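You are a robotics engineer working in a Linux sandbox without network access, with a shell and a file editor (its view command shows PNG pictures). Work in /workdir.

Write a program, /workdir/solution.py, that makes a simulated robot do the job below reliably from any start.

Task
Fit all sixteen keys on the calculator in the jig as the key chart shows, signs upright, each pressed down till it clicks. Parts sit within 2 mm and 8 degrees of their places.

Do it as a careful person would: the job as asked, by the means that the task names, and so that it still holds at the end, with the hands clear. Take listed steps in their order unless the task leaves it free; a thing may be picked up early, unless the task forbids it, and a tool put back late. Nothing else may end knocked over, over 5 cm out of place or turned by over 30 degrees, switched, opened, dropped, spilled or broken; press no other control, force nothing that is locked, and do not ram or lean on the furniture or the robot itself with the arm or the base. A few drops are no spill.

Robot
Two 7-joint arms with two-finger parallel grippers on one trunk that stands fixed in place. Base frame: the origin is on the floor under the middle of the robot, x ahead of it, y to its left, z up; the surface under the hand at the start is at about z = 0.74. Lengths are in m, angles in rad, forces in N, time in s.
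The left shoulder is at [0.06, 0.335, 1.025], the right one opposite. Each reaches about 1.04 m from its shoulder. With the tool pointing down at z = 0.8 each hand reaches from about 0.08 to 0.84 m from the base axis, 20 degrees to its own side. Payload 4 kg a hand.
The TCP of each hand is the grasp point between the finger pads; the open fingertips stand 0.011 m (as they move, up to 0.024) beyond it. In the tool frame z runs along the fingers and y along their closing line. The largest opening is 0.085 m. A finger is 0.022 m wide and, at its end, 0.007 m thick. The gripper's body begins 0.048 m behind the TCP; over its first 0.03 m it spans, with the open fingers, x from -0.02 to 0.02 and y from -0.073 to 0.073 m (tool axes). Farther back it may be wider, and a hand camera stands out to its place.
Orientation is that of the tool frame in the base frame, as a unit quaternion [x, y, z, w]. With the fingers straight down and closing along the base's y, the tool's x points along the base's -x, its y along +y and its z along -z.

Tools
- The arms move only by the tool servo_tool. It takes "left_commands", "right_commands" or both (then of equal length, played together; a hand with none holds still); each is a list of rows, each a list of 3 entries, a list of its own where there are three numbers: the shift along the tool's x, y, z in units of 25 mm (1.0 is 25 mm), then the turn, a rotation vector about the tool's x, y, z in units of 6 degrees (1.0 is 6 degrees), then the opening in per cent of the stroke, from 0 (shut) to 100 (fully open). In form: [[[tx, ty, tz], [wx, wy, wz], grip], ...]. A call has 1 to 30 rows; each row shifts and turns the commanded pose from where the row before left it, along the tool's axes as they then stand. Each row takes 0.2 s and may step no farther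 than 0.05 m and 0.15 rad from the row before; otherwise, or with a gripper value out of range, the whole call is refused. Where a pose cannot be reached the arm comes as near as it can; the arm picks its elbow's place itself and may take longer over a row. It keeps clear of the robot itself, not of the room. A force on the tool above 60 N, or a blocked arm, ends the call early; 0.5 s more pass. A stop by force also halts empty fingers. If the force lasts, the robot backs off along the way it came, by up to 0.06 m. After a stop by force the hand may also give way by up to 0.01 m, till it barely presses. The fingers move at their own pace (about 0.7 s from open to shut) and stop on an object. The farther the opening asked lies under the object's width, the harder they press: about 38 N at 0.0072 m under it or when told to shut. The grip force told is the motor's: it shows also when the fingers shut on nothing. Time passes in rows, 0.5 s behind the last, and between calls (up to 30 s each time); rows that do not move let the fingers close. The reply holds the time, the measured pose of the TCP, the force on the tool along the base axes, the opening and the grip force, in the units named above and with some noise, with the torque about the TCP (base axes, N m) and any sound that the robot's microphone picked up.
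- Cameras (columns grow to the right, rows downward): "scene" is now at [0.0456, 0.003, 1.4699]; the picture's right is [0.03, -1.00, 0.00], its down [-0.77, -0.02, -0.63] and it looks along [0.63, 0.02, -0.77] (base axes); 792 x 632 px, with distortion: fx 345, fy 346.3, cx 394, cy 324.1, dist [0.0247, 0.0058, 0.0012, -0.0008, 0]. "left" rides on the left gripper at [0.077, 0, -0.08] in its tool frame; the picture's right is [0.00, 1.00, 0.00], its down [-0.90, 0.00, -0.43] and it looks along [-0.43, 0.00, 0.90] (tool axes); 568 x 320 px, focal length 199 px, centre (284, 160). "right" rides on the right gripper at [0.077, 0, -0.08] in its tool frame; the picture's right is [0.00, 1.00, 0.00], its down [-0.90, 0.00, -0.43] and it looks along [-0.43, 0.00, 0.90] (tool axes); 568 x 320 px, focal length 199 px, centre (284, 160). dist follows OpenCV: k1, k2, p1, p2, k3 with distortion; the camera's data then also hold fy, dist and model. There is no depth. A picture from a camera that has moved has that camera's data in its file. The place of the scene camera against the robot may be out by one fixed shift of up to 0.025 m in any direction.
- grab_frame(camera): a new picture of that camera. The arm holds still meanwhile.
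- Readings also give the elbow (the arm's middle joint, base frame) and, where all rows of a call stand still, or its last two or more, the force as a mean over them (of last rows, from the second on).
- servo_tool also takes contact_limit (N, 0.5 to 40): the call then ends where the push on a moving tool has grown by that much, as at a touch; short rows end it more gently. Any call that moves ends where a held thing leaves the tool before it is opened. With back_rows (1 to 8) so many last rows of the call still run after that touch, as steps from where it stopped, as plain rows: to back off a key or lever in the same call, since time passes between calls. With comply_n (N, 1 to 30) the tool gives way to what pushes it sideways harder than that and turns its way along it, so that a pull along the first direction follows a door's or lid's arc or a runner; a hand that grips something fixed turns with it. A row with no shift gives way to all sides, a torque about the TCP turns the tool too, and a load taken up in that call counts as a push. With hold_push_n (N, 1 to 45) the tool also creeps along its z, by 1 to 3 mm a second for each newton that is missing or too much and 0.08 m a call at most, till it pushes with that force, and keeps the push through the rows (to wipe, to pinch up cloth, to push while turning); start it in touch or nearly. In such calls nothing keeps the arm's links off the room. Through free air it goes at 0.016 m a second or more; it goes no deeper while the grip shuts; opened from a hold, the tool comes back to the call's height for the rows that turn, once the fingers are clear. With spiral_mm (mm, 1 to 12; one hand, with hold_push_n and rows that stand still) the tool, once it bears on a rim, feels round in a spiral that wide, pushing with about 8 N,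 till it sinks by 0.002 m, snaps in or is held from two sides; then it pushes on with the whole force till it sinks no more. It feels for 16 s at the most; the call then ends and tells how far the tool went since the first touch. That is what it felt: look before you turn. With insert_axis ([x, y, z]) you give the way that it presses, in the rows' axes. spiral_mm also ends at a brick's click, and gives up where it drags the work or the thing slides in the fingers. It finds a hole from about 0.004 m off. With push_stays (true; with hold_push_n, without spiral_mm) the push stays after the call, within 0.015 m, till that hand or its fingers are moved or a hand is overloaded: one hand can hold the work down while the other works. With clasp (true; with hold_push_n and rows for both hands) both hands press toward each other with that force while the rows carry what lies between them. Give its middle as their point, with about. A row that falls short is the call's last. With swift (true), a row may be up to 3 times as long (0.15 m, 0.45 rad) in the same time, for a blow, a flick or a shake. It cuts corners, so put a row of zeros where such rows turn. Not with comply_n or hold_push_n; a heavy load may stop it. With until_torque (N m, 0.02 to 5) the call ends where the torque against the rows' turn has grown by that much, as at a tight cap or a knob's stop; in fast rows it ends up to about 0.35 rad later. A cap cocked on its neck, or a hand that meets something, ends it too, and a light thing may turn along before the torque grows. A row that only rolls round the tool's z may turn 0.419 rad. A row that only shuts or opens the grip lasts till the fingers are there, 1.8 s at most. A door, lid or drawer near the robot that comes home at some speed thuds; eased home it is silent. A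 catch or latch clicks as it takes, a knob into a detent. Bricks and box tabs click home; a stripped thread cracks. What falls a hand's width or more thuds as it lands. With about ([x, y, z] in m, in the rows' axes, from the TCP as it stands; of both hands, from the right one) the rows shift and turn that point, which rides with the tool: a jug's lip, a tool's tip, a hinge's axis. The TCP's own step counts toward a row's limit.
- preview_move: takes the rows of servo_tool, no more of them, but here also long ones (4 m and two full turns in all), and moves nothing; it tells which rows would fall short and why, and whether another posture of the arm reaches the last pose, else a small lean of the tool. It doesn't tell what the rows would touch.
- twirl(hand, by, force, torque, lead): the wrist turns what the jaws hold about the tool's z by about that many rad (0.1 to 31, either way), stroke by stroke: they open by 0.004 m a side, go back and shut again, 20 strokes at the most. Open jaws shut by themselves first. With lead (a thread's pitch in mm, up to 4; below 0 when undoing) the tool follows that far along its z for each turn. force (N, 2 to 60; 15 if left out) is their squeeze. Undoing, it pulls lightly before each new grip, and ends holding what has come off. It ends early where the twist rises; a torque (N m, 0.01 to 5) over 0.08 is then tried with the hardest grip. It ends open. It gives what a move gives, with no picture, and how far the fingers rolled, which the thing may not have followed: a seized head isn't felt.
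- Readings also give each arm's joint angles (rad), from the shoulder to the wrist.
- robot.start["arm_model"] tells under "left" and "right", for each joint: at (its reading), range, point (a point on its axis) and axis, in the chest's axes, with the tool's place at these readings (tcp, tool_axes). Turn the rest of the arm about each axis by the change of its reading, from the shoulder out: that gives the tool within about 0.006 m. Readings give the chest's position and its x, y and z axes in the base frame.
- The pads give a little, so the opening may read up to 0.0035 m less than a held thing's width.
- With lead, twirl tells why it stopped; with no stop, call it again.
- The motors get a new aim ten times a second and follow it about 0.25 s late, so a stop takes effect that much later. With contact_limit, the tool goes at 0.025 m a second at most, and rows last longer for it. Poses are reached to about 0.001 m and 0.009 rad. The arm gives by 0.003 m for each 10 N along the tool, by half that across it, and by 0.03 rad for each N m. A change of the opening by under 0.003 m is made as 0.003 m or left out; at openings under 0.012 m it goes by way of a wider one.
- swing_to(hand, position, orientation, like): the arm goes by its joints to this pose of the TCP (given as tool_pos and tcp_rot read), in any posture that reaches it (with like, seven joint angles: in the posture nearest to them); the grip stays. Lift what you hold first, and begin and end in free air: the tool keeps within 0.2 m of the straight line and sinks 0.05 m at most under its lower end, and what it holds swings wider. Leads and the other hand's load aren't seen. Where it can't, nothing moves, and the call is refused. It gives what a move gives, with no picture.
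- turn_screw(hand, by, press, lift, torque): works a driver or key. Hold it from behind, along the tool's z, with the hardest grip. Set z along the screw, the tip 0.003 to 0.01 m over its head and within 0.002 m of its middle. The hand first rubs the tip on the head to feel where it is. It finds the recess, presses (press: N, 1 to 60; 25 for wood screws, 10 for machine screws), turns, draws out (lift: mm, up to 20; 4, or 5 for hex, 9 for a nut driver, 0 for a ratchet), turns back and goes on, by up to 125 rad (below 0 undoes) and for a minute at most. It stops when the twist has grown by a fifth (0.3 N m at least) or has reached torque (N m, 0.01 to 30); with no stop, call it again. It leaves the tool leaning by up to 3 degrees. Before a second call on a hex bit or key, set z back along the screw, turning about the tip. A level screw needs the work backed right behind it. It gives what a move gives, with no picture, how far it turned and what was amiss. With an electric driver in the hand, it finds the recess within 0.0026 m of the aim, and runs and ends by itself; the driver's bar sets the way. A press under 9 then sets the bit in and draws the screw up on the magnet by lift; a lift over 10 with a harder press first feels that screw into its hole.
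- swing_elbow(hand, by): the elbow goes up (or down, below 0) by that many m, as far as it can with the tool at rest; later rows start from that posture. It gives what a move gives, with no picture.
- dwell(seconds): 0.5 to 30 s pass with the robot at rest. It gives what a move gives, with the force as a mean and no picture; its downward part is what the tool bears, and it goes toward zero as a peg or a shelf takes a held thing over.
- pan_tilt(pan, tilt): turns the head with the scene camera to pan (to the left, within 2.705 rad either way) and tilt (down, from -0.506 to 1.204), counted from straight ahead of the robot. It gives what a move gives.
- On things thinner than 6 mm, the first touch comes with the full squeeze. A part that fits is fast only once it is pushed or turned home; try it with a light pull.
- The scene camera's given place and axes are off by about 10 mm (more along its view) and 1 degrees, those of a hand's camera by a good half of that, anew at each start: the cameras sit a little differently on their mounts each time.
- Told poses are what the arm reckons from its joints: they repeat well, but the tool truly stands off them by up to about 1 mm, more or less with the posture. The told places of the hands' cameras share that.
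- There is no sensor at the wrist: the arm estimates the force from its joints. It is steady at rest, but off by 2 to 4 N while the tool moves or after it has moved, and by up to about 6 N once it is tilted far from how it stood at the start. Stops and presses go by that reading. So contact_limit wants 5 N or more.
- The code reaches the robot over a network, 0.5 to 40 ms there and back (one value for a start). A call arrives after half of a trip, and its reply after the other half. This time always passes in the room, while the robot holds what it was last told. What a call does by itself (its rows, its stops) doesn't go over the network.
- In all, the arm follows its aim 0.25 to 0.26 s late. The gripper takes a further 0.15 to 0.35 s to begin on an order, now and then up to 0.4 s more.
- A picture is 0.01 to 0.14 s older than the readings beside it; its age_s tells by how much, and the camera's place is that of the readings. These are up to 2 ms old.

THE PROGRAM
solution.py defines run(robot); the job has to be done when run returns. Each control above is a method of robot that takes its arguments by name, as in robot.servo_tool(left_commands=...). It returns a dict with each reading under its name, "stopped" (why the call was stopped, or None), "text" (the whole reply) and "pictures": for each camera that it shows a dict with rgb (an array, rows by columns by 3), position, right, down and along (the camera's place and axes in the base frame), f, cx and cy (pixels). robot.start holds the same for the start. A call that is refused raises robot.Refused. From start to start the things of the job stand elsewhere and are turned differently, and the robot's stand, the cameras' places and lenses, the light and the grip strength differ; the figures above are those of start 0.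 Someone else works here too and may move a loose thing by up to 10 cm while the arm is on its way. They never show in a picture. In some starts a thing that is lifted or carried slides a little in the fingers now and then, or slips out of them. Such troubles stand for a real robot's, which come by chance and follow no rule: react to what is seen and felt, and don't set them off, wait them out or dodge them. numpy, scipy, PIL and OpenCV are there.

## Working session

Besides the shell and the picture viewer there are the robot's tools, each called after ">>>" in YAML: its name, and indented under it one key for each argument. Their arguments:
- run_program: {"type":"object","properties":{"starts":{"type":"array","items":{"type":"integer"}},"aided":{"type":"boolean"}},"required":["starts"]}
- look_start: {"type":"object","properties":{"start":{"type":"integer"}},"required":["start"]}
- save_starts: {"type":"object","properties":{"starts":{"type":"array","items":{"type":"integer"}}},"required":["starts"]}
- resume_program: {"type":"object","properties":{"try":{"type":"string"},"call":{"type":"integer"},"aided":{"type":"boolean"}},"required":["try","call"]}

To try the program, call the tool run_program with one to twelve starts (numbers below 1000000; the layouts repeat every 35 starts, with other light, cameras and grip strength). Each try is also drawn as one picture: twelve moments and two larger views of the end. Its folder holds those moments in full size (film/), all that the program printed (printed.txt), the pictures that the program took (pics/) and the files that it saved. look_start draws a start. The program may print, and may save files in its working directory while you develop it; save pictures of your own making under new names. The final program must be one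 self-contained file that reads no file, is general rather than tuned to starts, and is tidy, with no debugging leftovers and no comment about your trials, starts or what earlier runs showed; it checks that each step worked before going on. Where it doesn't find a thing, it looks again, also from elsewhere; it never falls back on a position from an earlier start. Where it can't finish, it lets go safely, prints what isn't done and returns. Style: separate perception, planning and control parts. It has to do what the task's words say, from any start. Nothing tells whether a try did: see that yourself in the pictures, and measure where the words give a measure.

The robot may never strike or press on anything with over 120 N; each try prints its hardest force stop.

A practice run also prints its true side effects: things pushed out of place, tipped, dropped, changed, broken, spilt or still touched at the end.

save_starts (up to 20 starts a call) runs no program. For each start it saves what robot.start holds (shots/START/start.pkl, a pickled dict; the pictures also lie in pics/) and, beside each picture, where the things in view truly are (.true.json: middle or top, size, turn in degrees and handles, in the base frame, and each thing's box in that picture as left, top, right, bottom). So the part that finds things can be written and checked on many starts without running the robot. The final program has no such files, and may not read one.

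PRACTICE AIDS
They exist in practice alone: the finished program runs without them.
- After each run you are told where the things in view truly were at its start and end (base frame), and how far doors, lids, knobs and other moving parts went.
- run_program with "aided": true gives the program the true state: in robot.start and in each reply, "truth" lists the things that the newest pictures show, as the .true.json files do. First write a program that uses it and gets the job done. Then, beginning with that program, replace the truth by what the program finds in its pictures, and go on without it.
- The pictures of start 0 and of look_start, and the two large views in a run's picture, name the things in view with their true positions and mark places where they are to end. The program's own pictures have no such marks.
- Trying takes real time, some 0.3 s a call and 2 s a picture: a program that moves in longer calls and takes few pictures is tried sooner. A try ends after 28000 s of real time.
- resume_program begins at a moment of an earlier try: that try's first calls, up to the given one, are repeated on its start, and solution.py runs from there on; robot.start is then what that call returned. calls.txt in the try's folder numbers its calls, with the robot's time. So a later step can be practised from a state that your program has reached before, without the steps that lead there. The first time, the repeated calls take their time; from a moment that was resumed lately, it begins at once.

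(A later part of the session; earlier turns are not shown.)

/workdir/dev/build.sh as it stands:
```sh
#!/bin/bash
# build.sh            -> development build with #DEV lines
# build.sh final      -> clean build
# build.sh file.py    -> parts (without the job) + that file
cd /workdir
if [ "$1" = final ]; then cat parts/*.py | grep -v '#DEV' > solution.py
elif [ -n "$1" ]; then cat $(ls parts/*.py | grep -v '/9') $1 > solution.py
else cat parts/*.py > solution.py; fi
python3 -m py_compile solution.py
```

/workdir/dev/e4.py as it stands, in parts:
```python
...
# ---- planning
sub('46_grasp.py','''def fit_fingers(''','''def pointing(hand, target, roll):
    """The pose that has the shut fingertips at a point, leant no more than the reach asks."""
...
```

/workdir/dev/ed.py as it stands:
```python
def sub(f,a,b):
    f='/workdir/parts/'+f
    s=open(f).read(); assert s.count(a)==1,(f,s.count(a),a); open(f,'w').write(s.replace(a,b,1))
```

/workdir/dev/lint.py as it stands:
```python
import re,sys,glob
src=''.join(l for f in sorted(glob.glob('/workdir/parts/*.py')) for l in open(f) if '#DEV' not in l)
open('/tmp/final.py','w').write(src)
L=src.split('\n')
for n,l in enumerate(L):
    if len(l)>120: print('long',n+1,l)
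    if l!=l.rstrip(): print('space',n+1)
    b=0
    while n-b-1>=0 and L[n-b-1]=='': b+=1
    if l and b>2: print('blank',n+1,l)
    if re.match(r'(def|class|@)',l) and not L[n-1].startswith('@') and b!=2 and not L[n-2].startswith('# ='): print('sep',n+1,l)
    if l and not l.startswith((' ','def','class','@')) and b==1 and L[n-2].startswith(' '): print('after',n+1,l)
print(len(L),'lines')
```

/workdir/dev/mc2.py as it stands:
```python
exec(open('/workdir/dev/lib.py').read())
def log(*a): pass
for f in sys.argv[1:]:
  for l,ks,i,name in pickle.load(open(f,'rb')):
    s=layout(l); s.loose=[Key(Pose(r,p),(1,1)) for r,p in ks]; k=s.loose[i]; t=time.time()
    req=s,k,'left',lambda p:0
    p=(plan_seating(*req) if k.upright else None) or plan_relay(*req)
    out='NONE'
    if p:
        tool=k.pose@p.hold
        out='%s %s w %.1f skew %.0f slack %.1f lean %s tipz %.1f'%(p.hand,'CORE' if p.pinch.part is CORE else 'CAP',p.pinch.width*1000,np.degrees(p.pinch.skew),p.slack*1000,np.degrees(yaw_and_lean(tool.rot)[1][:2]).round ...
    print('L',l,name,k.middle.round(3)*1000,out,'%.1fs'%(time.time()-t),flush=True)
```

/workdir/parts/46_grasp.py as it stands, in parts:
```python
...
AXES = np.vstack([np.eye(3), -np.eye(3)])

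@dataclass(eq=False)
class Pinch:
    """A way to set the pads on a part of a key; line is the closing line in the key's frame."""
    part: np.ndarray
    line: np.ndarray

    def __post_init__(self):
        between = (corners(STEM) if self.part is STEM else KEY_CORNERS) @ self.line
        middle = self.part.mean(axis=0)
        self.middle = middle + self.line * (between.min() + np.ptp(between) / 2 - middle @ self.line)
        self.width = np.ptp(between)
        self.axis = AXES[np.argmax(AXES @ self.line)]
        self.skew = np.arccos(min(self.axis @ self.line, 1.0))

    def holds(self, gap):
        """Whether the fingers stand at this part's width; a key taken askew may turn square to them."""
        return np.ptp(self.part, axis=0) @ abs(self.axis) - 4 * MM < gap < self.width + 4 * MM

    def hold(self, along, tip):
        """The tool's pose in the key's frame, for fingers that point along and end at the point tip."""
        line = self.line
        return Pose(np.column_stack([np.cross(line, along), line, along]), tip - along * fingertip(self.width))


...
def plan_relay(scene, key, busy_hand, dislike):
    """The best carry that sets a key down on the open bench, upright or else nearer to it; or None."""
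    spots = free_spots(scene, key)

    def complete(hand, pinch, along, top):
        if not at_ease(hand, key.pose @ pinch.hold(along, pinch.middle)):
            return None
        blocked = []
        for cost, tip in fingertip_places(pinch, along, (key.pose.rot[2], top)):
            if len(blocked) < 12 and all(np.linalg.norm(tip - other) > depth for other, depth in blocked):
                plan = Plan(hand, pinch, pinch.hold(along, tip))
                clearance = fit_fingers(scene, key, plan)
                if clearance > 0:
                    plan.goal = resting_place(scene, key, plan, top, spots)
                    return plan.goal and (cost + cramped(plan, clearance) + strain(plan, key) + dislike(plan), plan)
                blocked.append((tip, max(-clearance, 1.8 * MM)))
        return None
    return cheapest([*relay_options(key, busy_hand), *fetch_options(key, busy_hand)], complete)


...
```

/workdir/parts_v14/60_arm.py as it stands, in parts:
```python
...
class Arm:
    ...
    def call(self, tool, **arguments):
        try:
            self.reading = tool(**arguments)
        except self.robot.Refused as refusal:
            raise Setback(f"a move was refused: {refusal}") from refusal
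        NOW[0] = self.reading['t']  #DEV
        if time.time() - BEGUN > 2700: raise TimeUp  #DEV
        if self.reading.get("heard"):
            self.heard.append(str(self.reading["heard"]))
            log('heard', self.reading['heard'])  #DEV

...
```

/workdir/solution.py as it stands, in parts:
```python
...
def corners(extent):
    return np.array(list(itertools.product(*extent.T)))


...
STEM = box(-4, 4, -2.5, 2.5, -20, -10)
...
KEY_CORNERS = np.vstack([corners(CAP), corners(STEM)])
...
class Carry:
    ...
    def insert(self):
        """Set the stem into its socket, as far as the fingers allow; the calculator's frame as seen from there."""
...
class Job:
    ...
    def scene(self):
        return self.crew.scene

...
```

```bash
cd /workdir && sed -i 's/time.time() - BEGUN > 2700/time.time() - BEGUN > 5400/' parts/60_arm.py && dev/build.sh && python3 dev/lint.py
```

```text
2323 lines
```

>>> run_program:
  starts: [117,200012,310577,415261,520948,633109,748820,859403]

```text
start 117: the program ran to its end; ended at 1070 s after 866 calls; force stops 0; side effects: none; picture: runs/023_start117/film.png
truly, at the start (base frame, m): seven key middle [0.691, 0.146, 0.749], turned -53.0 degrees; eight key middle [0.746, 0.143, 0.75], turned 44.0 degrees; nine key middle [0.595, 0.206, 0.749], turned 99.0 degrees; divide key middle [0.504, 0.031, 0.75], turned -111.0 degrees; four key middle [0.466, 0.155, 0.75], turned 19.0 degrees; five key middle [0.673, -0.217, 0.75], turned 129.0 degrees; six key middle [0.529, 0.134, 0.75], turned 146.0 degrees; times key middle [0.476, -0.093, 0.75], turned 11.0 degrees; one key middle [0.633, -0.046, 0.753], turned -174.0 degrees; two key middle [0.489, 0.204, 0.75], turned 37.0 degrees; three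 key middle [0.804, 0.318, 0.75], turned 0.0 degrees; minus key middle [0.548, 0.085, 0.75], turned -151.0 degrees; clear key middle [0.571, -0.212, 0.75], turned -99.0 degrees; zero key middle [0.462, 0.013, 0.75], turned 164.0 degrees; equals key middle [0.634, 0.329, 0.748], turned 177.0 degrees; plus key middle [0.796, -0.058, 0.75], turned -154.0 degrees
truly, at the end (base frame, m): seven key middle [0.681, 0.09, 0.766], turned -90.0 degrees; eight key middle [0.681, 0.063, 0.766], turned -90.0 degrees; nine key middle [0.681, 0.036, 0.766], turned -90.0 degrees; divide key middle [0.681, 0.009, 0.766], turned 90.0 degrees; four key middle [0.659, 0.09, 0.766], turned -90.0 degrees; five key middle [0.659, 0.064, 0.766], turned -89.0 degrees; six key middle [0.659, 0.036, 0.766], turned -93.0 degrees; times key middle [0.659, 0.009, 0.766], turned -90.0 degrees; one key middle [0.637, 0.091, 0.766], turned -90.0 degrees; two key middle [0.637, 0.063, 0.766], turned -89.0 degrees; three key middle [0.637, 0.036, 0.766], turned -89.0 degrees; minus key middle [0.637, 0.009, 0.766], turned -90.0 degrees; clear key middle [0.615, 0.091, 0.766], turned -91.0 degrees; zero key middle [0.615, 0.063, 0.766], turned -90.0 degrees; equals key middle [0.615, 0.036, 0.766], turned -90.0 degrees; plus key middle [0.615, 0.009, 0.766], turned 89.0 degrees
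setback: the left arm was stopped: stopped in row 5 (left hand): the held thing left the tool; the commanded pose is now the measured one
setback: a key has slid in the fingers
all sixteen keys are fitted

start 200012: the program ran to its end; ended at 647 s after 582 calls; force stops 0; side effects: none; picture: runs/023_start200012/film.png
truly, at the start (base frame, m): seven key middle [0.647, 0.38, 0.75], turned 176.0 degrees; eight key middle [0.608, 0.418, 0.75], turned -25.0 degrees; nine key middle [0.702, 0.194, 0.75], turned 80.0 degrees; divide key middle [0.536, 0.015, 0.75], turned 143.0 degrees; four key middle [0.555, 0.082, 0.75], turned -118.0 degrees; five key middle [0.641, -0.16, 0.75], turned 96.0 degrees; six key middle [0.515, -0.037, 0.75], turned -134.0 degrees; times key middle [0.735, 0.0, 0.75], turned 27.0 degrees; one key middle [0.852, -0.113, 0.75], turned 168.0 degrees; two key middle [0.662, 0.201, 0.75], turned -69.0 degrees; three key middle [0.52, 0.226, 0.75], turned 131.0 degrees; minus key middle [0.457, -0.039, 0.75], turned 98.0 degrees; clear key middle [0.693, -0.169, 0.75], turned 0.0 degrees; zero key middle [0.698, 0.436, 0.75], turned -84.0 degrees; equals key middle [0.534, 0.392, 0.75], turned -144.0 degrees; plus key middle [0.483, -0.111, 0.75], turned -156.0 degrees
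truly, at the end (base frame, m): seven key middle [0.681, 0.14, 0.766], turned -89.0 degrees; eight key middle [0.681, 0.113, 0.766], turned -90.0 degrees; nine key middle [0.681, 0.086, 0.766], turned -90.0 degrees; divide key middle [0.681, 0.059, 0.766], turned -90.0 degrees; four key middle [0.659, 0.14, 0.766], turned -92.0 degrees; five key middle [0.659, 0.113, 0.766], turned -90.0 degrees; six key middle [0.659, 0.086, 0.766], turned -88.0 degrees; times key middle [0.659, 0.059, 0.766], turned -90.0 degrees; one key middle [0.637, 0.14, 0.766], turned -90.0 degrees; two key middle [0.637, 0.113, 0.766], turned -90.0 degrees; three key middle [0.637, 0.086, 0.766], turned -90.0 degrees; minus key middle [0.637, 0.059, 0.766], turned -90.0 degrees; clear key middle [0.615, 0.14, 0.766], turned -89.0 degrees; zero key middle [0.615, 0.113, 0.766], turned 91.0 degrees; equals key middle [0.615, 0.086, 0.766], turned 90.0 degrees; plus key middle [0.615, 0.059, 0.766], turned 90.0 degrees
all sixteen keys are fitted

start 310577: the program ran to its end; ended at 636 s after 574 calls; force stops 0; side effects: none; picture: runs/023_start310577/film.png
truly, at the start (base frame, m): seven key middle [0.647, 0.38, 0.75], turned 176.0 degrees; eight key middle [0.607, 0.418, 0.75], turned -25.0 degrees; nine key middle [0.702, 0.194, 0.75], turned 80.0 degrees; divide key middle [0.536, 0.016, 0.75], turned 143.0 degrees; four key middle [0.555, 0.082, 0.75], turned -118.0 degrees; five key middle [0.641, -0.16, 0.75], turned 96.0 degrees; six key middle [0.515, -0.037, 0.75], turned -134.0 degrees; times key middle [0.735, 0.0, 0.75], turned 28.0 degrees; one key middle [0.852, -0.113, 0.75], turned 168.0 degrees; two key middle [0.662, 0.201, 0.75],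 turned -69.0 degrees; three key middle [0.52, 0.226, 0.75], turned 131.0 degrees; minus key middle [0.457, -0.039, 0.75], turned 98.0 degrees; clear key middle [0.693, -0.169, 0.75], turned 0.0 degrees; zero key middle [0.698, 0.436, 0.75], turned -84.0 degrees; equals key middle [0.534, 0.392, 0.75], turned -144.0 degrees; plus key middle [0.483, -0.111, 0.75], turned -155.0 degrees
truly, at the end (base frame, m): seven key middle [0.681, 0.14, 0.766], turned -90.0 degrees; eight key middle [0.681, 0.113, 0.766], turned -90.0 degrees; nine key middle [0.681, 0.086, 0.766], turned -90.0 degrees; divide key middle [0.681, 0.059, 0.766], turned -92.0 degrees; four key middle [0.659, 0.141, 0.766], turned -94.0 degrees; five key middle [0.659, 0.114, 0.766], turned -90.0 degrees; six key middle [0.659, 0.086, 0.766], turned -87.0 degrees; times key middle [0.659, 0.059, 0.766], turned -90.0 degrees; one key middle [0.637, 0.14, 0.766], turned -90.0 degrees; two key middle [0.637, 0.113, 0.766], turned -90.0 degrees; three key middle [0.637, 0.086, 0.766], turned -90.0 degrees; minus key middle [0.637, 0.06, 0.766], turned -88.0 degrees; clear key middle [0.615, 0.141, 0.766], turned -90.0 degrees; zero key middle [0.615, 0.113, 0.766], turned 93.0 degrees; equals key middle [0.615, 0.086, 0.766], turned 90.0 degrees; plus key middle [0.615, 0.06, 0.766], turned 90.0 degrees
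all sixteen keys are fitted

start 415261: the program ran to its end; ended at 732 s after 679 calls; force stops 0; side effects: none; picture: runs/023_start415261/film.png
truly, at the start (base frame, m): seven key middle [0.742, 0.253, 0.75], turned -138.0 degrees; eight key middle [0.513, -0.025, 0.75], turned 153.0 degrees; nine key middle [0.487, 0.293, 0.75], turned -54.0 degrees; divide key middle [0.489, 0.166, 0.75], turned -140.0 degrees; four key middle [0.598, 0.093, 0.75], turned 119.0 degrees; five key middle [0.759, -0.281, 0.75], turned -16.0 degrees; six key middle [0.495, -0.262, 0.75], turned -51.0 degrees; times key middle [0.612, -0.093, 0.75], turned -47.0 degrees; one key middle [0.562, 0.005, 0.75], turned -51.0 degrees; two key middle [0.536, 0.303, 0.75], turned 52.0 degrees; three key middle [0.501, 0.097, 0.75], turned 162.0 degrees; minus key middle [0.535, -0.209, 0.75], turned 65.0 degrees; clear key middle [0.711, -0.293, 0.75], turned 17.0 degrees; zero key middle [0.656, 0.092, 0.75], turned -129.0 degrees; equals key middle [0.785, 0.086, 0.75], turned -145.0 degrees; plus key middle [0.49, -0.127, 0.75], turned 28.0 degrees
truly, at the end (base frame, m): seven key middle [0.681, 0.04, 0.766], turned -90.0 degrees; eight key middle [0.681, 0.013, 0.766], turned -89.0 degrees; nine key middle [0.681, -0.014, 0.766], turned -90.0 degrees; divide key middle [0.681, -0.04, 0.766], turned 90.0 degrees; four key middle [0.659, 0.04, 0.766], turned -90.0 degrees; five key middle [0.659, 0.014, 0.766], turned -90.0 degrees; six key middle [0.659, -0.014, 0.766], turned -90.0 degrees; times key middle [0.659, -0.04, 0.766], turned 90.0 degrees; one key middle [0.637, 0.041, 0.766], turned -90.0 degrees; two key middle [0.637, 0.013,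 0.766], turned -90.0 degrees; three key middle [0.637, -0.014, 0.766], turned -90.0 degrees; minus key middle [0.637, -0.04, 0.766], turned -90.0 degrees; clear key middle [0.615, 0.041, 0.766], turned -90.0 degrees; zero key middle [0.615, 0.013, 0.766], turned 90.0 degrees; equals key middle [0.615, -0.014, 0.766], turned 90.0 degrees; plus key middle [0.615, -0.04, 0.766], turned -90.0 degrees
setback: a key has slid in the fingers
all sixteen keys are fitted

start 520948: the program ran to its end; ended at 763 s after 678 calls; force stops 0; side effects: none; picture: runs/023_start520948/film.png
truly, at the start (base frame, m): seven key middle [0.69, 0.2, 0.75], turned -91.0 degrees; eight key middle [0.388, 0.228, 0.75], turned 178.0 degrees; nine key middle [0.672, 0.386, 0.75], turned -60.0 degrees; divide key middle [0.689, 0.004, 0.75], turned -92.0 degrees; four key middle [0.579, 0.384, 0.75], turned 167.0 degrees; five key middle [0.69, 0.117, 0.75], turned 37.0 degrees; six key middle [0.435, 0.086, 0.75], turned 35.0 degrees; times key middle [0.576, -0.18, 0.75], turned -89.0 degrees; one key middle [0.396, -0.028, 0.75], turned 64.0 degrees; two key middle [0.35, 0.283, 0.75], turned 78.0 degrees; three key middle [0.682, 0.162, 0.75], turned 177.0 degrees; minus key middle [0.568, 0.002, 0.75], turned 114.0 degrees; clear key middle [0.684, -0.165, 0.75], turned 63.0 degrees; zero key middle [0.521, 0.363, 0.75], turned -156.0 degrees; equals key middle [0.448, 0.2, 0.75], turned 143.0 degrees; plus key middle [0.694, 0.076, 0.75], turned -18.0 degrees
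truly, at the end (base frame, m): seven key middle [0.581, 0.142, 0.766], turned -90.0 degrees; eight key middle [0.581, 0.114, 0.766], turned -90.0 degrees; nine key middle [0.581, 0.087, 0.766], turned -90.0 degrees; divide key middle [0.581, 0.06, 0.766], turned 90.0 degrees; four key middle [0.559, 0.141, 0.766], turned -90.0 degrees; five key middle [0.559, 0.114, 0.766], turned -90.0 degrees; six key middle [0.559, 0.087, 0.766], turned -90.0 degrees; times key middle [0.559, 0.06, 0.766], turned 90.0 degrees; one key middle [0.537, 0.141, 0.766], turned -90.0 degrees; two key middle [0.537, 0.114, 0.766], turned -90.0 degrees; three key middle [0.537, 0.087, 0.766], turned -90.0 degrees; minus key middle [0.537, 0.06, 0.766], turned -90.0 degrees; clear key middle [0.515, 0.142, 0.766], turned -90.0 degrees; zero key middle [0.515, 0.114, 0.766], turned 90.0 degrees; equals key middle [0.515, 0.087, 0.766], turned -89.0 degrees; plus key middle [0.515, 0.06, 0.766], turned 90.0 degrees
setback: no readable key at [ 0.4  -0.03  0.75]
all sixteen keys are fitted

start 633109: the program ran to its end; ended at 742 s after 652 calls; force stops 0; side effects: none; picture: runs/023_start633109/film.png
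truly, at the start (base frame, m): seven key middle [0.877, 0.28, 0.75], turned -104.0 degrees; eight key middle [0.519, 0.1, 0.75], turned 107.0 degrees; nine key middle [0.5, 0.151, 0.75], turned 114.0 degrees; divide key middle [0.619, -0.061, 0.75], turned 76.0 degrees; four key middle [0.687, 0.334, 0.75], turned 159.0 degrees; five key middle [0.791, -0.132, 0.748], turned -103.0 degrees; six key middle [0.444, -0.074, 0.75], turned -41.0 degrees; times key middle [0.513, -0.001, 0.75], turned 111.0 degrees; one key middle [0.777, -0.002, 0.75], turned -148.0 degrees; two key middle [0.557, -0.009, 0.75], turned -114.0 degrees; three key middle [0.564, 0.341, 0.75], turned -72.0 degrees; minus key middle [0.693, -0.056, 0.75], turned -139.0 degrees; clear key middle [0.458, -0.168, 0.75], turned 116.0 degrees; zero key middle [0.52, 0.229, 0.75], turned 19.0 degrees; equals key middle [0.5, 0.06, 0.75], turned -3.0 degrees; plus key middle [0.488, -0.082, 0.75], turned 75.0 degrees
truly, at the end (base frame, m): seven key middle [0.681, 0.091, 0.766], turned -90.0 degrees; eight key middle [0.681, 0.064, 0.766], turned -90.0 degrees; nine key middle [0.681, 0.037, 0.766], turned -89.0 degrees; divide key middle [0.681, 0.01, 0.766], turned -90.0 degrees; four key middle [0.659, 0.091, 0.766], turned -90.0 degrees; five key middle [0.659, 0.064, 0.766], turned -90.0 degrees; six key middle [0.659, 0.037, 0.766], turned -90.0 degrees; times key middle [0.659, 0.01, 0.766], turned -91.0 degrees; one key middle [0.637, 0.091, 0.766], turned -90.0 degrees; two key middle [0.637, 0.064, 0.766], turned -90.0 degrees; three key middle [0.637, 0.037, 0.766], turned -90.0 degrees; minus key middle [0.637, 0.01, 0.766], turned 90.0 degrees; clear key middle [0.615, 0.091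, 0.766], turned -91.0 degrees; zero key middle [0.615, 0.064, 0.766], turned -90.0 degrees; equals key middle [0.615, 0.037, 0.766], turned 90.0 degrees; plus key middle [0.615, 0.01, 0.766], turned -90.0 degrees
all sixteen keys are fitted

start 748820: the program ran to its end; ended at 613 s after 564 calls; force stops 0; side effects: none; picture: runs/023_start748820/film.png
truly, at the start (base frame, m): seven key middle [0.478, 0.108, 0.75], turned -7.0 degrees; eight key middle [0.658, 0.003, 0.75], turned 36.0 degrees; nine key middle [0.598, 0.429, 0.75], turned 42.0 degrees; divide key middle [0.46, 0.193, 0.75], turned -28.0 degrees; four key middle [0.698, 0.393, 0.75], turned 124.0 degrees; five key middle [0.734, -0.103, 0.75], turned -95.0 degrees; six key middle [0.436, 0.127, 0.75], turned 19.0 degrees; times key middle [0.67, -0.207, 0.75], turned -59.0 degrees; one key middle [0.54, -0.171, 0.75], turned 110.0 degrees; two key middle [0.472, 0.298, 0.75], turned -109.0 degrees; three key middle [0.663, 0.2, 0.75], turned 67.0 degrees; minus key middle [0.588, 0.002, 0.75], turned -176.0 degrees; clear key middle [0.49, 0.052, 0.75], turned -7.0 degrees; zero key middle [0.811, 0.38, 0.75], turned 89.0 degrees; equals key middle [0.498, 0.235, 0.75], turned 79.0 degrees; plus key middle [0.455, -0.024, 0.75], turned -76.0 degrees
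truly, at the end (base frame, m): seven key middle [0.631, 0.141, 0.766], turned -90.0 degrees; eight key middle [0.631, 0.114, 0.766], turned -90.0 degrees; nine key middle [0.631, 0.087, 0.766], turned -90.0 degrees; divide key middle [0.631, 0.06, 0.766], turned 90.0 degrees; four key middle [0.609, 0.141, 0.766], turned -90.0 degrees; five key middle [0.609, 0.114, 0.766], turned -90.0 degrees; six key middle [0.609, 0.087, 0.766], turned -91.0 degrees; times key middle [0.609, 0.06, 0.766], turned 90.0 degrees; one key middle [0.587, 0.141, 0.766], turned -90.0 degrees; two key middle [0.587, 0.114, 0.766], turned -90.0 degrees; three key middle [0.587, 0.087, 0.766], turned -90.0 degrees; minus key middle [0.587, 0.06, 0.766], turned 90.0 degrees; clear key middle [0.565, 0.141, 0.766], turned -90.0 degrees; zero key middle [0.565, 0.114, 0.766], turned -90.0 degrees; equals key middle [0.565, 0.087, 0.766], turned -91.0 degrees; plus key middle [0.565, 0.06, 0.766], turned 90.0 degrees
all sixteen keys are fitted

start 859403: the program ran to its end; ended at 680 s after 608 calls; force stops 0; side effects: none; picture: runs/023_start859403/film.png
truly, at the start (base frame, m): seven key middle [0.553, 0.023, 0.75], turned -176.0 degrees; eight key middle [0.708, -0.141, 0.75], turned -16.0 degrees; nine key middle [0.52, 0.247, 0.75], turned 35.0 degrees; divide key middle [0.798, -0.332, 0.75], turned 3.0 degrees; four key middle [0.7, 0.061, 0.748], turned 0.0 degrees; five key middle [0.512, -0.028, 0.75], turned -159.0 degrees; six key middle [0.463, -0.059, 0.75], turned -176.0 degrees; times key middle [0.505, -0.103, 0.75], turned -115.0 degrees; one key middle [0.476, -0.215, 0.75], turned -53.0 degrees; two key middle [0.755, 0.228, 0.75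], turned 63.0 degrees; three key middle [0.57, -0.121, 0.75], turned 161.0 degrees; minus key middle [0.506, 0.016, 0.75], turned 116.0 degrees; clear key middle [0.684, -0.322, 0.75], turned -76.0 degrees; zero key middle [0.637, 0.046, 0.75], turned -2.0 degrees; equals key middle [0.466, 0.129, 0.75], turned 117.0 degrees; plus key middle [0.799, -0.197, 0.75], turned 19.0 degrees
truly, at the end (base frame, m): seven key middle [0.681, -0.009, 0.766], turned -91.0 degrees; eight key middle [0.681, -0.036, 0.766], turned -91.0 degrees; nine key middle [0.681, -0.064, 0.766], turned -90.0 degrees; divide key middle [0.681, -0.091, 0.766], turned -87.0 degrees; four key middle [0.659, -0.009, 0.766], turned -90.0 degrees; five key middle [0.659, -0.036, 0.766], turned -90.0 degrees; six key middle [0.659, -0.064, 0.766], turned -91.0 degrees; times key middle [0.659, -0.09, 0.766], turned 90.0 degrees; one key middle [0.637, -0.009, 0.766], turned -89.0 degrees; two key middle [0.637, -0.037, 0.766], turned -90.0 degrees; three key middle [0.637, -0.063, 0.766], turned -90.0 degrees; minus key middle [0.637, -0.09, 0.766], turned -93.0 degrees; clear key middle [0.615, -0.009, 0.766], turned -90.0 degrees; zero key middle [0.615, -0.037, 0.766], turned 89.0 degrees; equals key middle [0.615, -0.064, 0.766], turned -90.0 degrees; plus key middle [0.615, -0.09, 0.766], turned -90.0 degrees
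all sixteen keys are fitted
```

```bash
cd /workdir && python3 - <<'E'
import sys; sys.path.insert(0,'dev')
from ed import sub
sub('46_grasp.py','''@dataclass(eq=False)
class Pinch:
    """A way to set the pads on a part of a key; line is the closing line in the key's frame."""
    part: np.ndarray
    line: np.ndarray

    def __post_init__(self):
        between = (corners(STEM) if self.part is STEM else KEY_CORNERS) @ self.line
        middle = self.part.mean(axis=0)
        self.middle = middle + self.line * (between.min() + np.ptp(between) / 2 - middle @ self.line)
        self.width = np.ptp(between)
        self.axis = AXES[np.argmax(AXES @ self.line)]
        self.skew = np.arccos(min(self.axis @ self.line, 1.0))
''','''class Pinch:
    """A way to set the pads on a part of a key. The closing line, in its frame, may run askew to its nearest axis."""

    def __init__(self, part, line):
        self.part, self.line = part, line
        self.axis = AXES[np.argmax(AXES @ line)]
        self.skew = np.arccos(min(self.axis @ line, 1.0))
        between, middle = (corners(STEM) if part is STEM else KEY_CORNERS) @ line, part.mean(axis=0)
        self.width = np.ptp(between)
        self.middle = middle + line * (between.min() + self.width / 2 - middle @ line)
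''')
sub('46_grasp.py','''on the open bench, upright or else nearer to it; or None."""''','''on the open bench: upright, nearer to that, or as it lies; or None."""''')
E
grep -h -c "could not be lowered" runs/023_*/printed.txt | tr '\n' ' '; python3 dev/mc2.py v/fails3.pkl | cut -c1-120; dev/build.sh final && python3 dev/lint.py; grep -nE '#DEV|[^.]log\(|TAG|keep\(|NAMES|pickle|TimeUp|open\(|truth|FORCE' solution.py; cp solution.py final_v2.py; cp -r parts parts_v15; md5sum solution.py; python3 -m pyflakes solution.py 2>&1 | head
```

```text
0 0 0 0 0 0 0 0 L 10 long [ 658. -301.  748.] right CORE w 24.4 skew 24 slack 4.5 lean [-12.   0.] tipz 4.5 1.0s
L 32 short [814. 294. 751.] NONE 0.5s
L 20 short [659. 342. 751.] left CAP w 19.5 skew 21 slack 4.5 lean [-12.  -0.] tipz 7.3 1.1s
L 26 long [ 610. -444.  749.] right CORE w 21.9 skew 7 slack 4.5 lean [-24.  12.] tipz 6.8 1.3s
L 9 down [ 756. -424.  747.] right CAP w 25.3 skew 11 slack 4.5 lean [-12. -12.] tipz 5.3 0.8s
L 23 short [ 546. -304.  751.] left CORE w 22.2 skew 15 slack 4.5 lean [-24.   0.] tipz 7.4 1.6s
L 26 t53 [ 648. -340.  750.] right CAP w 25.4 skew 12 slack 4.5 lean [12. -0.] tipz 11.9 4.0s
2320 lines
1d3db5244abea1fe303f158fda83653d  solution.py
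python3.13: No module named pyflakes
```

>>> run_program:
  starts: [350007,420012,490018,560020,630025,700028,770032,840014]

```text
start 350007: the program ran to its end; ended at 713 s after 638 calls; force stops 0; side effects: none; picture: runs/024_start350007/film.png
truly, at the start (base frame, m): seven key middle [0.744, 0.305, 0.75], turned -66.0 degrees; eight key middle [0.557, 0.193, 0.75], turned -44.0 degrees; nine key middle [0.544, 0.046, 0.75], turned -172.0 degrees; divide key middle [0.524, -0.091, 0.75], turned 137.0 degrees; four key middle [0.795, -0.051, 0.75], turned -13.0 degrees; five key middle [0.789, -0.33, 0.75], turned 87.0 degrees; six key middle [0.538, -0.179, 0.75], turned 32.0 degrees; times key middle [0.795, -0.142, 0.75], turned -113.0 degrees; one key middle [0.693, -0.093, 0.75], turned 98.0 degrees; two key middle [0.765, 0.096, 0.753], turned -177.0 degrees; three key middle [0.652, 0.269, 0.75], turned -12.0 degrees; minus key middle [0.689, 0.087, 0.756], turned -7.0 degrees; clear key middle [0.774, -0.263, 0.75], turned -122.0 degrees; zero key middle [0.54, -0.018, 0.75], turned -123.0 degrees; equals key middle [0.508, 0.191, 0.75], turned 12.0 degrees; plus key middle [0.467, -0.227, 0.75], turned 33.0 degrees
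truly, at the end (base frame, m): seven key middle [0.681, 0.04, 0.766], turned -90.0 degrees; eight key middle [0.681, 0.013, 0.766], turned -90.0 degrees; nine key middle [0.682, -0.013, 0.766], turned -90.0 degrees; divide key middle [0.682, -0.04, 0.766], turned -92.0 degrees; four key middle [0.659, 0.041, 0.766], turned -90.0 degrees; five key middle [0.659, 0.013, 0.766], turned -89.0 degrees; six key middle [0.66, -0.013, 0.766], turned -90.0 degrees; times key middle [0.66, -0.04, 0.766], turned 90.0 degrees; one key middle [0.637, 0.041, 0.766], turned -90.0 degrees; two key middle [0.638, 0.013, 0.766], turned -90.0 degrees; three key middle [0.638, -0.014, 0.766], turned -90.0 degrees; minus key middle [0.638, -0.041, 0.766], turned 90.0 degrees; clear key middle [0.615, 0.04, 0.766], turned -90.0 degrees; zero key middle [0.615, 0.014, 0.766], turned 90.0 degrees; equals key middle [0.616, -0.014, 0.766], turned -90.0 degrees; plus key middle [0.616, -0.04, 0.766], turned -90.0 degrees
all sixteen keys are fitted

start 420012: the program ran to its end; ended at 1393 s after 1112 calls; force stops 0; side effects: none; picture: runs/024_start420012/film.png
truly, at the start (base frame, m): seven key middle [0.691, 0.146, 0.749], turned -53.0 degrees; eight key middle [0.746, 0.143, 0.75], turned 44.0 degrees; nine key middle [0.595, 0.206, 0.749], turned 99.0 degrees; divide key middle [0.504, 0.03, 0.75], turned -111.0 degrees; four key middle [0.466, 0.155, 0.75], turned 19.0 degrees; five key middle [0.673, -0.218, 0.75], turned 129.0 degrees; six key middle [0.53, 0.133, 0.75], turned 146.0 degrees; times key middle [0.476, -0.094, 0.75], turned 11.0 degrees; one key middle [0.633, -0.047, 0.753], turned -174.0 degrees; two key middle [0.489, 0.204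, 0.75], turned 37.0 degrees; three key middle [0.804, 0.318, 0.75], turned 0.0 degrees; minus key middle [0.548, 0.085, 0.75], turned -152.0 degrees; clear key middle [0.571, -0.212, 0.75], turned -99.0 degrees; zero key middle [0.462, 0.013, 0.75], turned 164.0 degrees; equals key middle [0.634, 0.329, 0.748], turned 176.0 degrees; plus key middle [0.796, -0.059, 0.75], turned -154.0 degrees
truly, at the end (base frame, m): seven key middle [0.681, 0.09, 0.766], turned -90.0 degrees; eight key middle [0.681, 0.063, 0.766], turned -89.0 degrees; nine key middle [0.681, 0.036, 0.766], turned -90.0 degrees; divide key middle [0.681, 0.009, 0.766], turned 90.0 degrees; four key middle [0.659, 0.09, 0.766], turned -90.0 degrees; five key middle [0.659, 0.063, 0.766], turned -90.0 degrees; six key middle [0.659, 0.036, 0.766], turned -89.0 degrees; times key middle [0.659, 0.009, 0.766], turned -90.0 degrees; one key middle [0.637, 0.09, 0.766], turned -90.0 degrees; two key middle [0.637, 0.063, 0.766], turned -90.0 degrees; three key middle [0.637, 0.036, 0.766], turned -90.0 degrees; minus key middle [0.637, 0.009, 0.766], turned 87.0 degrees; clear key middle [0.615, 0.09, 0.766], turned -90.0 degrees; zero key middle [0.615, 0.063, 0.766], turned -89.0 degrees; equals key middle [0.615, 0.036, 0.766], turned 90.0 degrees; plus key middle [0.615, 0.009, 0.766], turned 90.0 degrees
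setback: the left arm was stopped: stopped in row 8 (left hand): the held thing left the tool; the commanded pose is now the measured one
setback: the right arm was stopped: stopped in row 13 (right hand): the held thing left the tool; the commanded pose is now the measured one
setback: the left arm was stopped: stopped in row 4 (left hand): the held thing left the tool; the commanded pose is now the measured one
setback: a key has slid in the fingers
all sixteen keys are fitted

start 490018: the program ran to its end; ended at 820 s after 650 calls; force stops 0; side effects: none; picture: runs/024_start490018/film.png
truly, at the start (base frame, m): seven key middle [0.418, 0.239, 0.75], turned 73.0 degrees; eight key middle [0.474, 0.332, 0.75], turned 89.0 degrees; nine key middle [0.723, 0.352, 0.75], turned -82.0 degrees; divide key middle [0.452, -0.009, 0.75], turned 86.0 degrees; four key middle [0.729, 0.168, 0.75], turned -10.0 degrees; five key middle [0.688, -0.1, 0.755], turned -82.0 degrees; six key middle [0.497, 0.002, 0.75], turned -52.0 degrees; times key middle [0.43, 0.136, 0.75], turned 143.0 degrees; one key middle [0.484, 0.16, 0.75], turned 127.0 degrees; two key middle [0.646, 0.364, 0.75], turned 48.0 degrees; three key middle [0.547, 0.333, 0.748], turned 10.0 degrees; minus key middle [0.768, -0.073, 0.75], turned -67.0 degrees; clear key middle [0.436, -0.115, 0.75], turned 110.0 degrees; zero key middle [0.463, 0.275, 0.75], turned -89.0 degrees; equals key middle [0.43, 0.035, 0.75], turned -107.0 degrees; plus key middle [0.6, -0.174, 0.75], turned 73.0 degrees
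truly, at the end (base frame, m): seven key middle [0.631, 0.141, 0.766], turned -90.0 degrees; eight key middle [0.631, 0.114, 0.766], turned -90.0 degrees; nine key middle [0.631, 0.087, 0.766], turned -90.0 degrees; divide key middle [0.631, 0.06, 0.766], turned -90.0 degrees; four key middle [0.609, 0.141, 0.766], turned -90.0 degrees; five key middle [0.609, 0.114, 0.766], turned -90.0 degrees; six key middle [0.609, 0.087, 0.766], turned -91.0 degrees; times key middle [0.609, 0.06, 0.766], turned -90.0 degrees; one key middle [0.587, 0.141, 0.766], turned -90.0 degrees; two key middle [0.587, 0.114, 0.766], turned -90.0 degrees; three key middle [0.587, 0.087, 0.766], turned -90.0 degrees; minus key middle [0.587, 0.06, 0.766], turned 90.0 degrees; clear key middle [0.565, 0.141, 0.766], turned -89.0 degrees; zero key middle [0.565, 0.114, 0.766], turned 90.0 degrees; equals key middle [0.565, 0.087, 0.766], turned 90.0 degrees; plus key middle [0.565, 0.06, 0.766], turned -90.0 degrees
all sixteen keys are fitted

start 560020: the program ran to its end; ended at 938 s after 778 calls; force stops 0; side effects: none; picture: runs/024_start560020/film.png
truly, at the start (base frame, m): seven key middle [0.474, 0.164, 0.75], turned -112.0 degrees; eight key middle [0.511, 0.1, 0.75], turned 102.0 degrees; nine key middle [0.732, 0.237, 0.751], turned 4.0 degrees; divide key middle [0.592, -0.175, 0.75], turned -7.0 degrees; four key middle [0.576, 0.385, 0.75], turned 133.0 degrees; five key middle [0.677, -0.188, 0.75], turned 14.0 degrees; six key middle [0.498, -0.019, 0.75], turned 101.0 degrees; times key middle [0.582, -0.234, 0.75], turned 14.0 degrees; one key middle [0.748, -0.014, 0.75], turned 29.0 degrees; two key middle [0.434, 0.29, 0.75],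 turned -147.0 degrees; three key middle [0.736, 0.117, 0.75], turned -99.0 degrees; minus key middle [0.818, -0.175, 0.75], turned 24.0 degrees; clear key middle [0.734, -0.074, 0.75], turned 134.0 degrees; zero key middle [0.665, 0.371, 0.75], turned 40.0 degrees; equals key middle [0.447, 0.218, 0.75], turned 12.0 degrees; plus key middle [0.601, -0.051, 0.755], turned -93.0 degrees
truly, at the end (base frame, m): seven key middle [0.631, 0.14, 0.766], turned -90.0 degrees; eight key middle [0.631, 0.113, 0.766], turned -91.0 degrees; nine key middle [0.631, 0.086, 0.766], turned -90.0 degrees; divide key middle [0.631, 0.059, 0.766], turned -90.0 degrees; four key middle [0.609, 0.14, 0.766], turned -90.0 degrees; five key middle [0.609, 0.113, 0.766], turned -90.0 degrees; six key middle [0.609, 0.086, 0.766], turned -90.0 degrees; times key middle [0.609, 0.059, 0.766], turned -92.0 degrees; one key middle [0.587, 0.14, 0.766], turned -90.0 degrees; two key middle [0.587, 0.113, 0.766], turned -92.0 degrees; three key middle [0.587, 0.086, 0.766], turned -90.0 degrees; minus key middle [0.587, 0.059, 0.766], turned -90.0 degrees; clear key middle [0.565, 0.14, 0.766], turned -90.0 degrees; zero key middle [0.565, 0.113, 0.766], turned -90.0 degrees; equals key middle [0.565, 0.086, 0.766], turned -90.0 degrees; plus key middle [0.564, 0.059, 0.766], turned 93.0 degrees
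setback: no readable key at [ 0.43 -0.01  0.75]
all sixteen keys are fitted

start 630025: the program ran to its end; ended at 758 s after 704 calls; force stops 0; side effects: none; picture: runs/024_start630025/film.png
truly, at the start (base frame, m): seven key middle [0.379, 0.003, 0.75], turned 90.0 degrees; eight key middle [0.713, 0.035, 0.75], turned 12.0 degrees; nine key middle [0.627, 0.036, 0.756], turned 165.0 degrees; divide key middle [0.598, -0.317, 0.75], turned 51.0 degrees; four key middle [0.713, 0.125, 0.75], turned -102.0 degrees; five key middle [0.716, -0.055, 0.75], turned -132.0 degrees; six key middle [0.481, -0.149, 0.75], turned 47.0 degrees; times key middle [0.401, -0.086, 0.75], turned -15.0 degrees; one key middle [0.44, -0.021, 0.75], turned 49.0 degrees; two key middle [0.575, 0.042, 0.75], turned 48.0 degrees; three key middle [0.6, 0.243, 0.75], turned -18.0 degrees; minus key middle [0.703, -0.183, 0.75], turned 33.0 degrees; clear key middle [0.403, -0.161, 0.75], turned -122.0 degrees; zero key middle [0.347, 0.069, 0.75], turned -50.0 degrees; equals key middle [0.601, 0.285, 0.75], turned 164.0 degrees; plus key middle [0.504, -0.316, 0.75], turned -103.0 degrees
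truly, at the end (base frame, m): seven key middle [0.581, -0.009, 0.766], turned -90.0 degrees; eight key middle [0.582, -0.037, 0.766], turned -90.0 degrees; nine key middle [0.581, -0.063, 0.766], turned -91.0 degrees; divide key middle [0.581, -0.09, 0.766], turned -90.0 degrees; four key middle [0.559, -0.01, 0.766], turned -90.0 degrees; five key middle [0.559, -0.036, 0.766], turned -90.0 degrees; six key middle [0.559, -0.063, 0.766], turned -90.0 degrees; times key middle [0.559, -0.09, 0.766], turned 90.0 degrees; one key middle [0.537, -0.009, 0.766], turned -90.0 degrees; two key middle [0.537, -0.036, 0.766], turned -90.0 degrees; three key middle [0.537, -0.064, 0.766], turned -90.0 degrees; minus key middle [0.537, -0.09, 0.766], turned -90.0 degrees; clear key middle [0.516, -0.009, 0.766], turned -90.0 degrees; zero key middle [0.515, -0.036, 0.766], turned 90.0 degrees; equals key middle [0.515, -0.064, 0.766], turned -90.0 degrees; plus key middle [0.515, -0.09, 0.766], turned 90.0 degrees
setback: a key has slid in the fingers
setback: no readable key at [0.38 0.06 0.75]
all sixteen keys are fitted

start 700028: the program ran to its end; ended at 703 s after 615 calls; force stops 0; side effects: none; picture: runs/024_start700028/film.png
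truly, at the start (base frame, m): seven key middle [0.819, 0.0, 0.75], turned -64.0 degrees; eight key middle [0.558, 0.07, 0.75], turned 13.0 degrees; nine key middle [0.622, 0.024, 0.748], turned 178.0 degrees; divide key middle [0.58, -0.029, 0.75], turned 130.0 degrees; four key middle [0.529, 0.172, 0.75], turned 40.0 degrees; five key middle [0.561, -0.333, 0.75], turned -61.0 degrees; six key middle [0.651, -0.006, 0.75], turned 126.0 degrees; times key middle [0.551, -0.258, 0.75], turned -147.0 degrees; one key middle [0.701, -0.415, 0.75], turned 51.0 degrees; two key middle [0.801, 0.221, 0.75], turned -55.0 degrees; three key middle [0.58, -0.111, 0.75], turned 164.0 degrees; minus key middle [0.554, -0.377, 0.75], turned 92.0 degrees; clear key middle [0.66, -0.329, 0.755], turned -1.0 degrees; zero key middle [0.646, 0.198, 0.75], turned -167.0 degrees; equals key middle [0.521, -0.079, 0.75], turned 164.0 degrees; plus key middle [0.579, -0.154, 0.75], turned -144.0 degrees
truly, at the end (base frame, m): seven key middle [0.731, -0.059, 0.766], turned -89.0 degrees; eight key middle [0.731, -0.085, 0.766], turned -89.0 degrees; nine key middle [0.731, -0.112, 0.766], turned -90.0 degrees; divide key middle [0.731, -0.14, 0.766], turned -90.0 degrees; four key middle [0.709, -0.059, 0.766], turned -90.0 degrees; five key middle [0.709, -0.086, 0.766], turned -89.0 degrees; six key middle [0.709, -0.112, 0.766], turned -90.0 degrees; times key middle [0.709, -0.14, 0.766], turned 90.0 degrees; one key middle [0.687, -0.058, 0.766], turned -92.0 degrees; two key middle [0.687, -0.086, 0.766], turned -90.0 degrees; three key middle [0.687, -0.113, 0.767], turned -86.0 degrees; minus key middle [0.687, -0.139, 0.766], turned -90.0 degrees; clear key middle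 [0.665, -0.059, 0.766], turned -95.0 degrees; zero key middle [0.665, -0.086, 0.766], turned 90.0 degrees; equals key middle [0.665, -0.113, 0.766], turned -86.0 degrees; plus key middle [0.665, -0.14, 0.766], turned 90.0 degrees
all sixteen keys are fitted

start 770032: the program ran to its end; ended at 1161 s after 896 calls; force stops 0; side effects: none; picture: runs/024_start770032/film.png
truly, at the start (base frame, m): seven key middle [0.755, 0.258, 0.75], turned 86.0 degrees; eight key middle [0.639, 0.201, 0.755], turned 89.0 degrees; nine key middle [0.378, -0.014, 0.75], turned 158.0 degrees; divide key middle [0.498, -0.268, 0.75], turned -176.0 degrees; four key middle [0.51, 0.286, 0.75], turned -174.0 degrees; five key middle [0.693, 0.029, 0.75], turned 63.0 degrees; six key middle [0.439, 0.028, 0.75], turned -73.0 degrees; times key middle [0.7, -0.111, 0.75], turned 104.0 degrees; one key middle [0.574, -0.105, 0.75], turned 33.0 degrees; two key middle [0.4, 0.271, 0.75], turned -26.0 degrees; three key middle [0.448, 0.157, 0.75], turned 123.0 degrees; minus key middle [0.428, -0.291, 0.75], turned -143.0 degrees; clear key middle [0.428, -0.124, 0.75], turned -110.0 degrees; zero key middle [0.426, -0.063, 0.75], turned -135.0 degrees; equals key middle [0.703, 0.19, 0.75], turned -75.0 degrees; plus key middle [0.555, -0.303, 0.75], turned 36.0 degrees
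truly, at the end (base frame, m): seven key middle [0.581, 0.04, 0.766], turned -90.0 degrees; eight key middle [0.581, 0.013, 0.766], turned -90.0 degrees; nine key middle [0.581, -0.014, 0.766], turned -90.0 degrees; divide key middle [0.581, -0.04, 0.766], turned 91.0 degrees; four key middle [0.559, 0.04, 0.766], turned -90.0 degrees; five key middle [0.559, 0.013, 0.766], turned -90.0 degrees; six key middle [0.559, -0.014, 0.766], turned -90.0 degrees; times key middle [0.559, -0.041, 0.766], turned 90.0 degrees; one key middle [0.537, 0.04, 0.766], turned -89.0 degrees; two key middle [0.537, 0.013, 0.766], turned -90.0 degrees; three key middle [0.537, -0.014, 0.766], turned -90.0 degrees; minus key middle [0.537, -0.04, 0.766], turned 91.0 degrees; clear key middle [0.515, 0.04, 0.766], turned -90.0 degrees; zero key middle [0.515, 0.013, 0.766], turned 90.0 degrees; equals key middle [0.515, -0.014, 0.766], turned 90.0 degrees; plus key middle [0.515, -0.04, 0.766], turned -89.0 degrees
setback: a key has slid in the fingers
setback: the left arm was stopped: stopped in row 12 (left hand): the held thing left the tool; the commanded pose is now the measured one
setback: the right arm was stopped: stopped in row 4 (right hand): the held thing left the tool; the commanded pose is now the measured one
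all sixteen keys are fitted

start 840014: the program ran to its end; ended at 731 s after 644 calls; force stops 0; side effects: none; picture: runs/024_start840014/film.png
truly, at the start (base frame, m): seven key middle [0.456, -0.014, 0.75], turned -168.0 degrees; eight key middle [0.57, 0.048, 0.75], turned 51.0 degrees; nine key middle [0.682, 0.065, 0.75], turned -125.0 degrees; divide key middle [0.559, -0.146, 0.749], turned -129.0 degrees; four key middle [0.59, 0.218, 0.75], turned -65.0 degrees; five key middle [0.659, -0.354, 0.75], turned -163.0 degrees; six key middle [0.319, -0.22, 0.75], turned -166.0 degrees; times key middle [0.403, -0.078, 0.75], turned -50.0 degrees; one key middle [0.43, -0.181, 0.75], turned 32.0 degrees; two key middle [0.634, 0.224, 0.75], turned -61.0 degrees; three key middle [0.411, 0.124, 0.75], turned -65.0 degrees; minus key middle [0.427, -0.23, 0.75], turned 131.0 degrees; clear key middle [0.355, -0.039, 0.75], turned 18.0 degrees; zero key middle [0.539, 0.236, 0.75], turned -132.0 degrees; equals key middle [0.459, 0.224, 0.75], turned 77.0 degrees; plus key middle [0.389, 0.002, 0.75], turned 162.0 degrees
truly, at the end (base frame, m): seven key middle [0.581, -0.009, 0.766], turned -90.0 degrees; eight key middle [0.581, -0.036, 0.766], turned -90.0 degrees; nine key middle [0.581, -0.063, 0.766], turned -90.0 degrees; divide key middle [0.581, -0.09, 0.766], turned 90.0 degrees; four key middle [0.559, -0.009, 0.766], turned -89.0 degrees; five key middle [0.559, -0.036, 0.766], turned -90.0 degrees; six key middle [0.559, -0.063, 0.766], turned -90.0 degrees; times key middle [0.559, -0.09, 0.766], turned 90.0 degrees; one key middle [0.537, -0.009, 0.766], turned -90.0 degrees; two key middle [0.537,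 -0.036, 0.766], turned -90.0 degrees; three key middle [0.537, -0.063, 0.766], turned -90.0 degrees; minus key middle [0.537, -0.09, 0.766], turned -90.0 degrees; clear key middle [0.515, -0.009, 0.766], turned -90.0 degrees; zero key middle [0.515, -0.036, 0.766], turned 90.0 degrees; equals key middle [0.515, -0.063, 0.766], turned -90.0 degrees; plus key middle [0.515, -0.09, 0.766], turned -90.0 degrees
all sixteen keys are fitted
```

```bash
cd /workdir && md5sum solution.py final_v2.py && wc -l solution.py && ls runs | tail -12
```

```text
1d3db5244abea1fe303f158fda83653d  solution.py
1d3db5244abea1fe303f158fda83653d  final_v2.py
2319 solution.py
023_start520948
023_start633109
023_start748820
023_start859403
024_start350007
024_start420012
024_start490018
024_start560020
024_start630025
024_start700028
024_start770032
024_start840014
```

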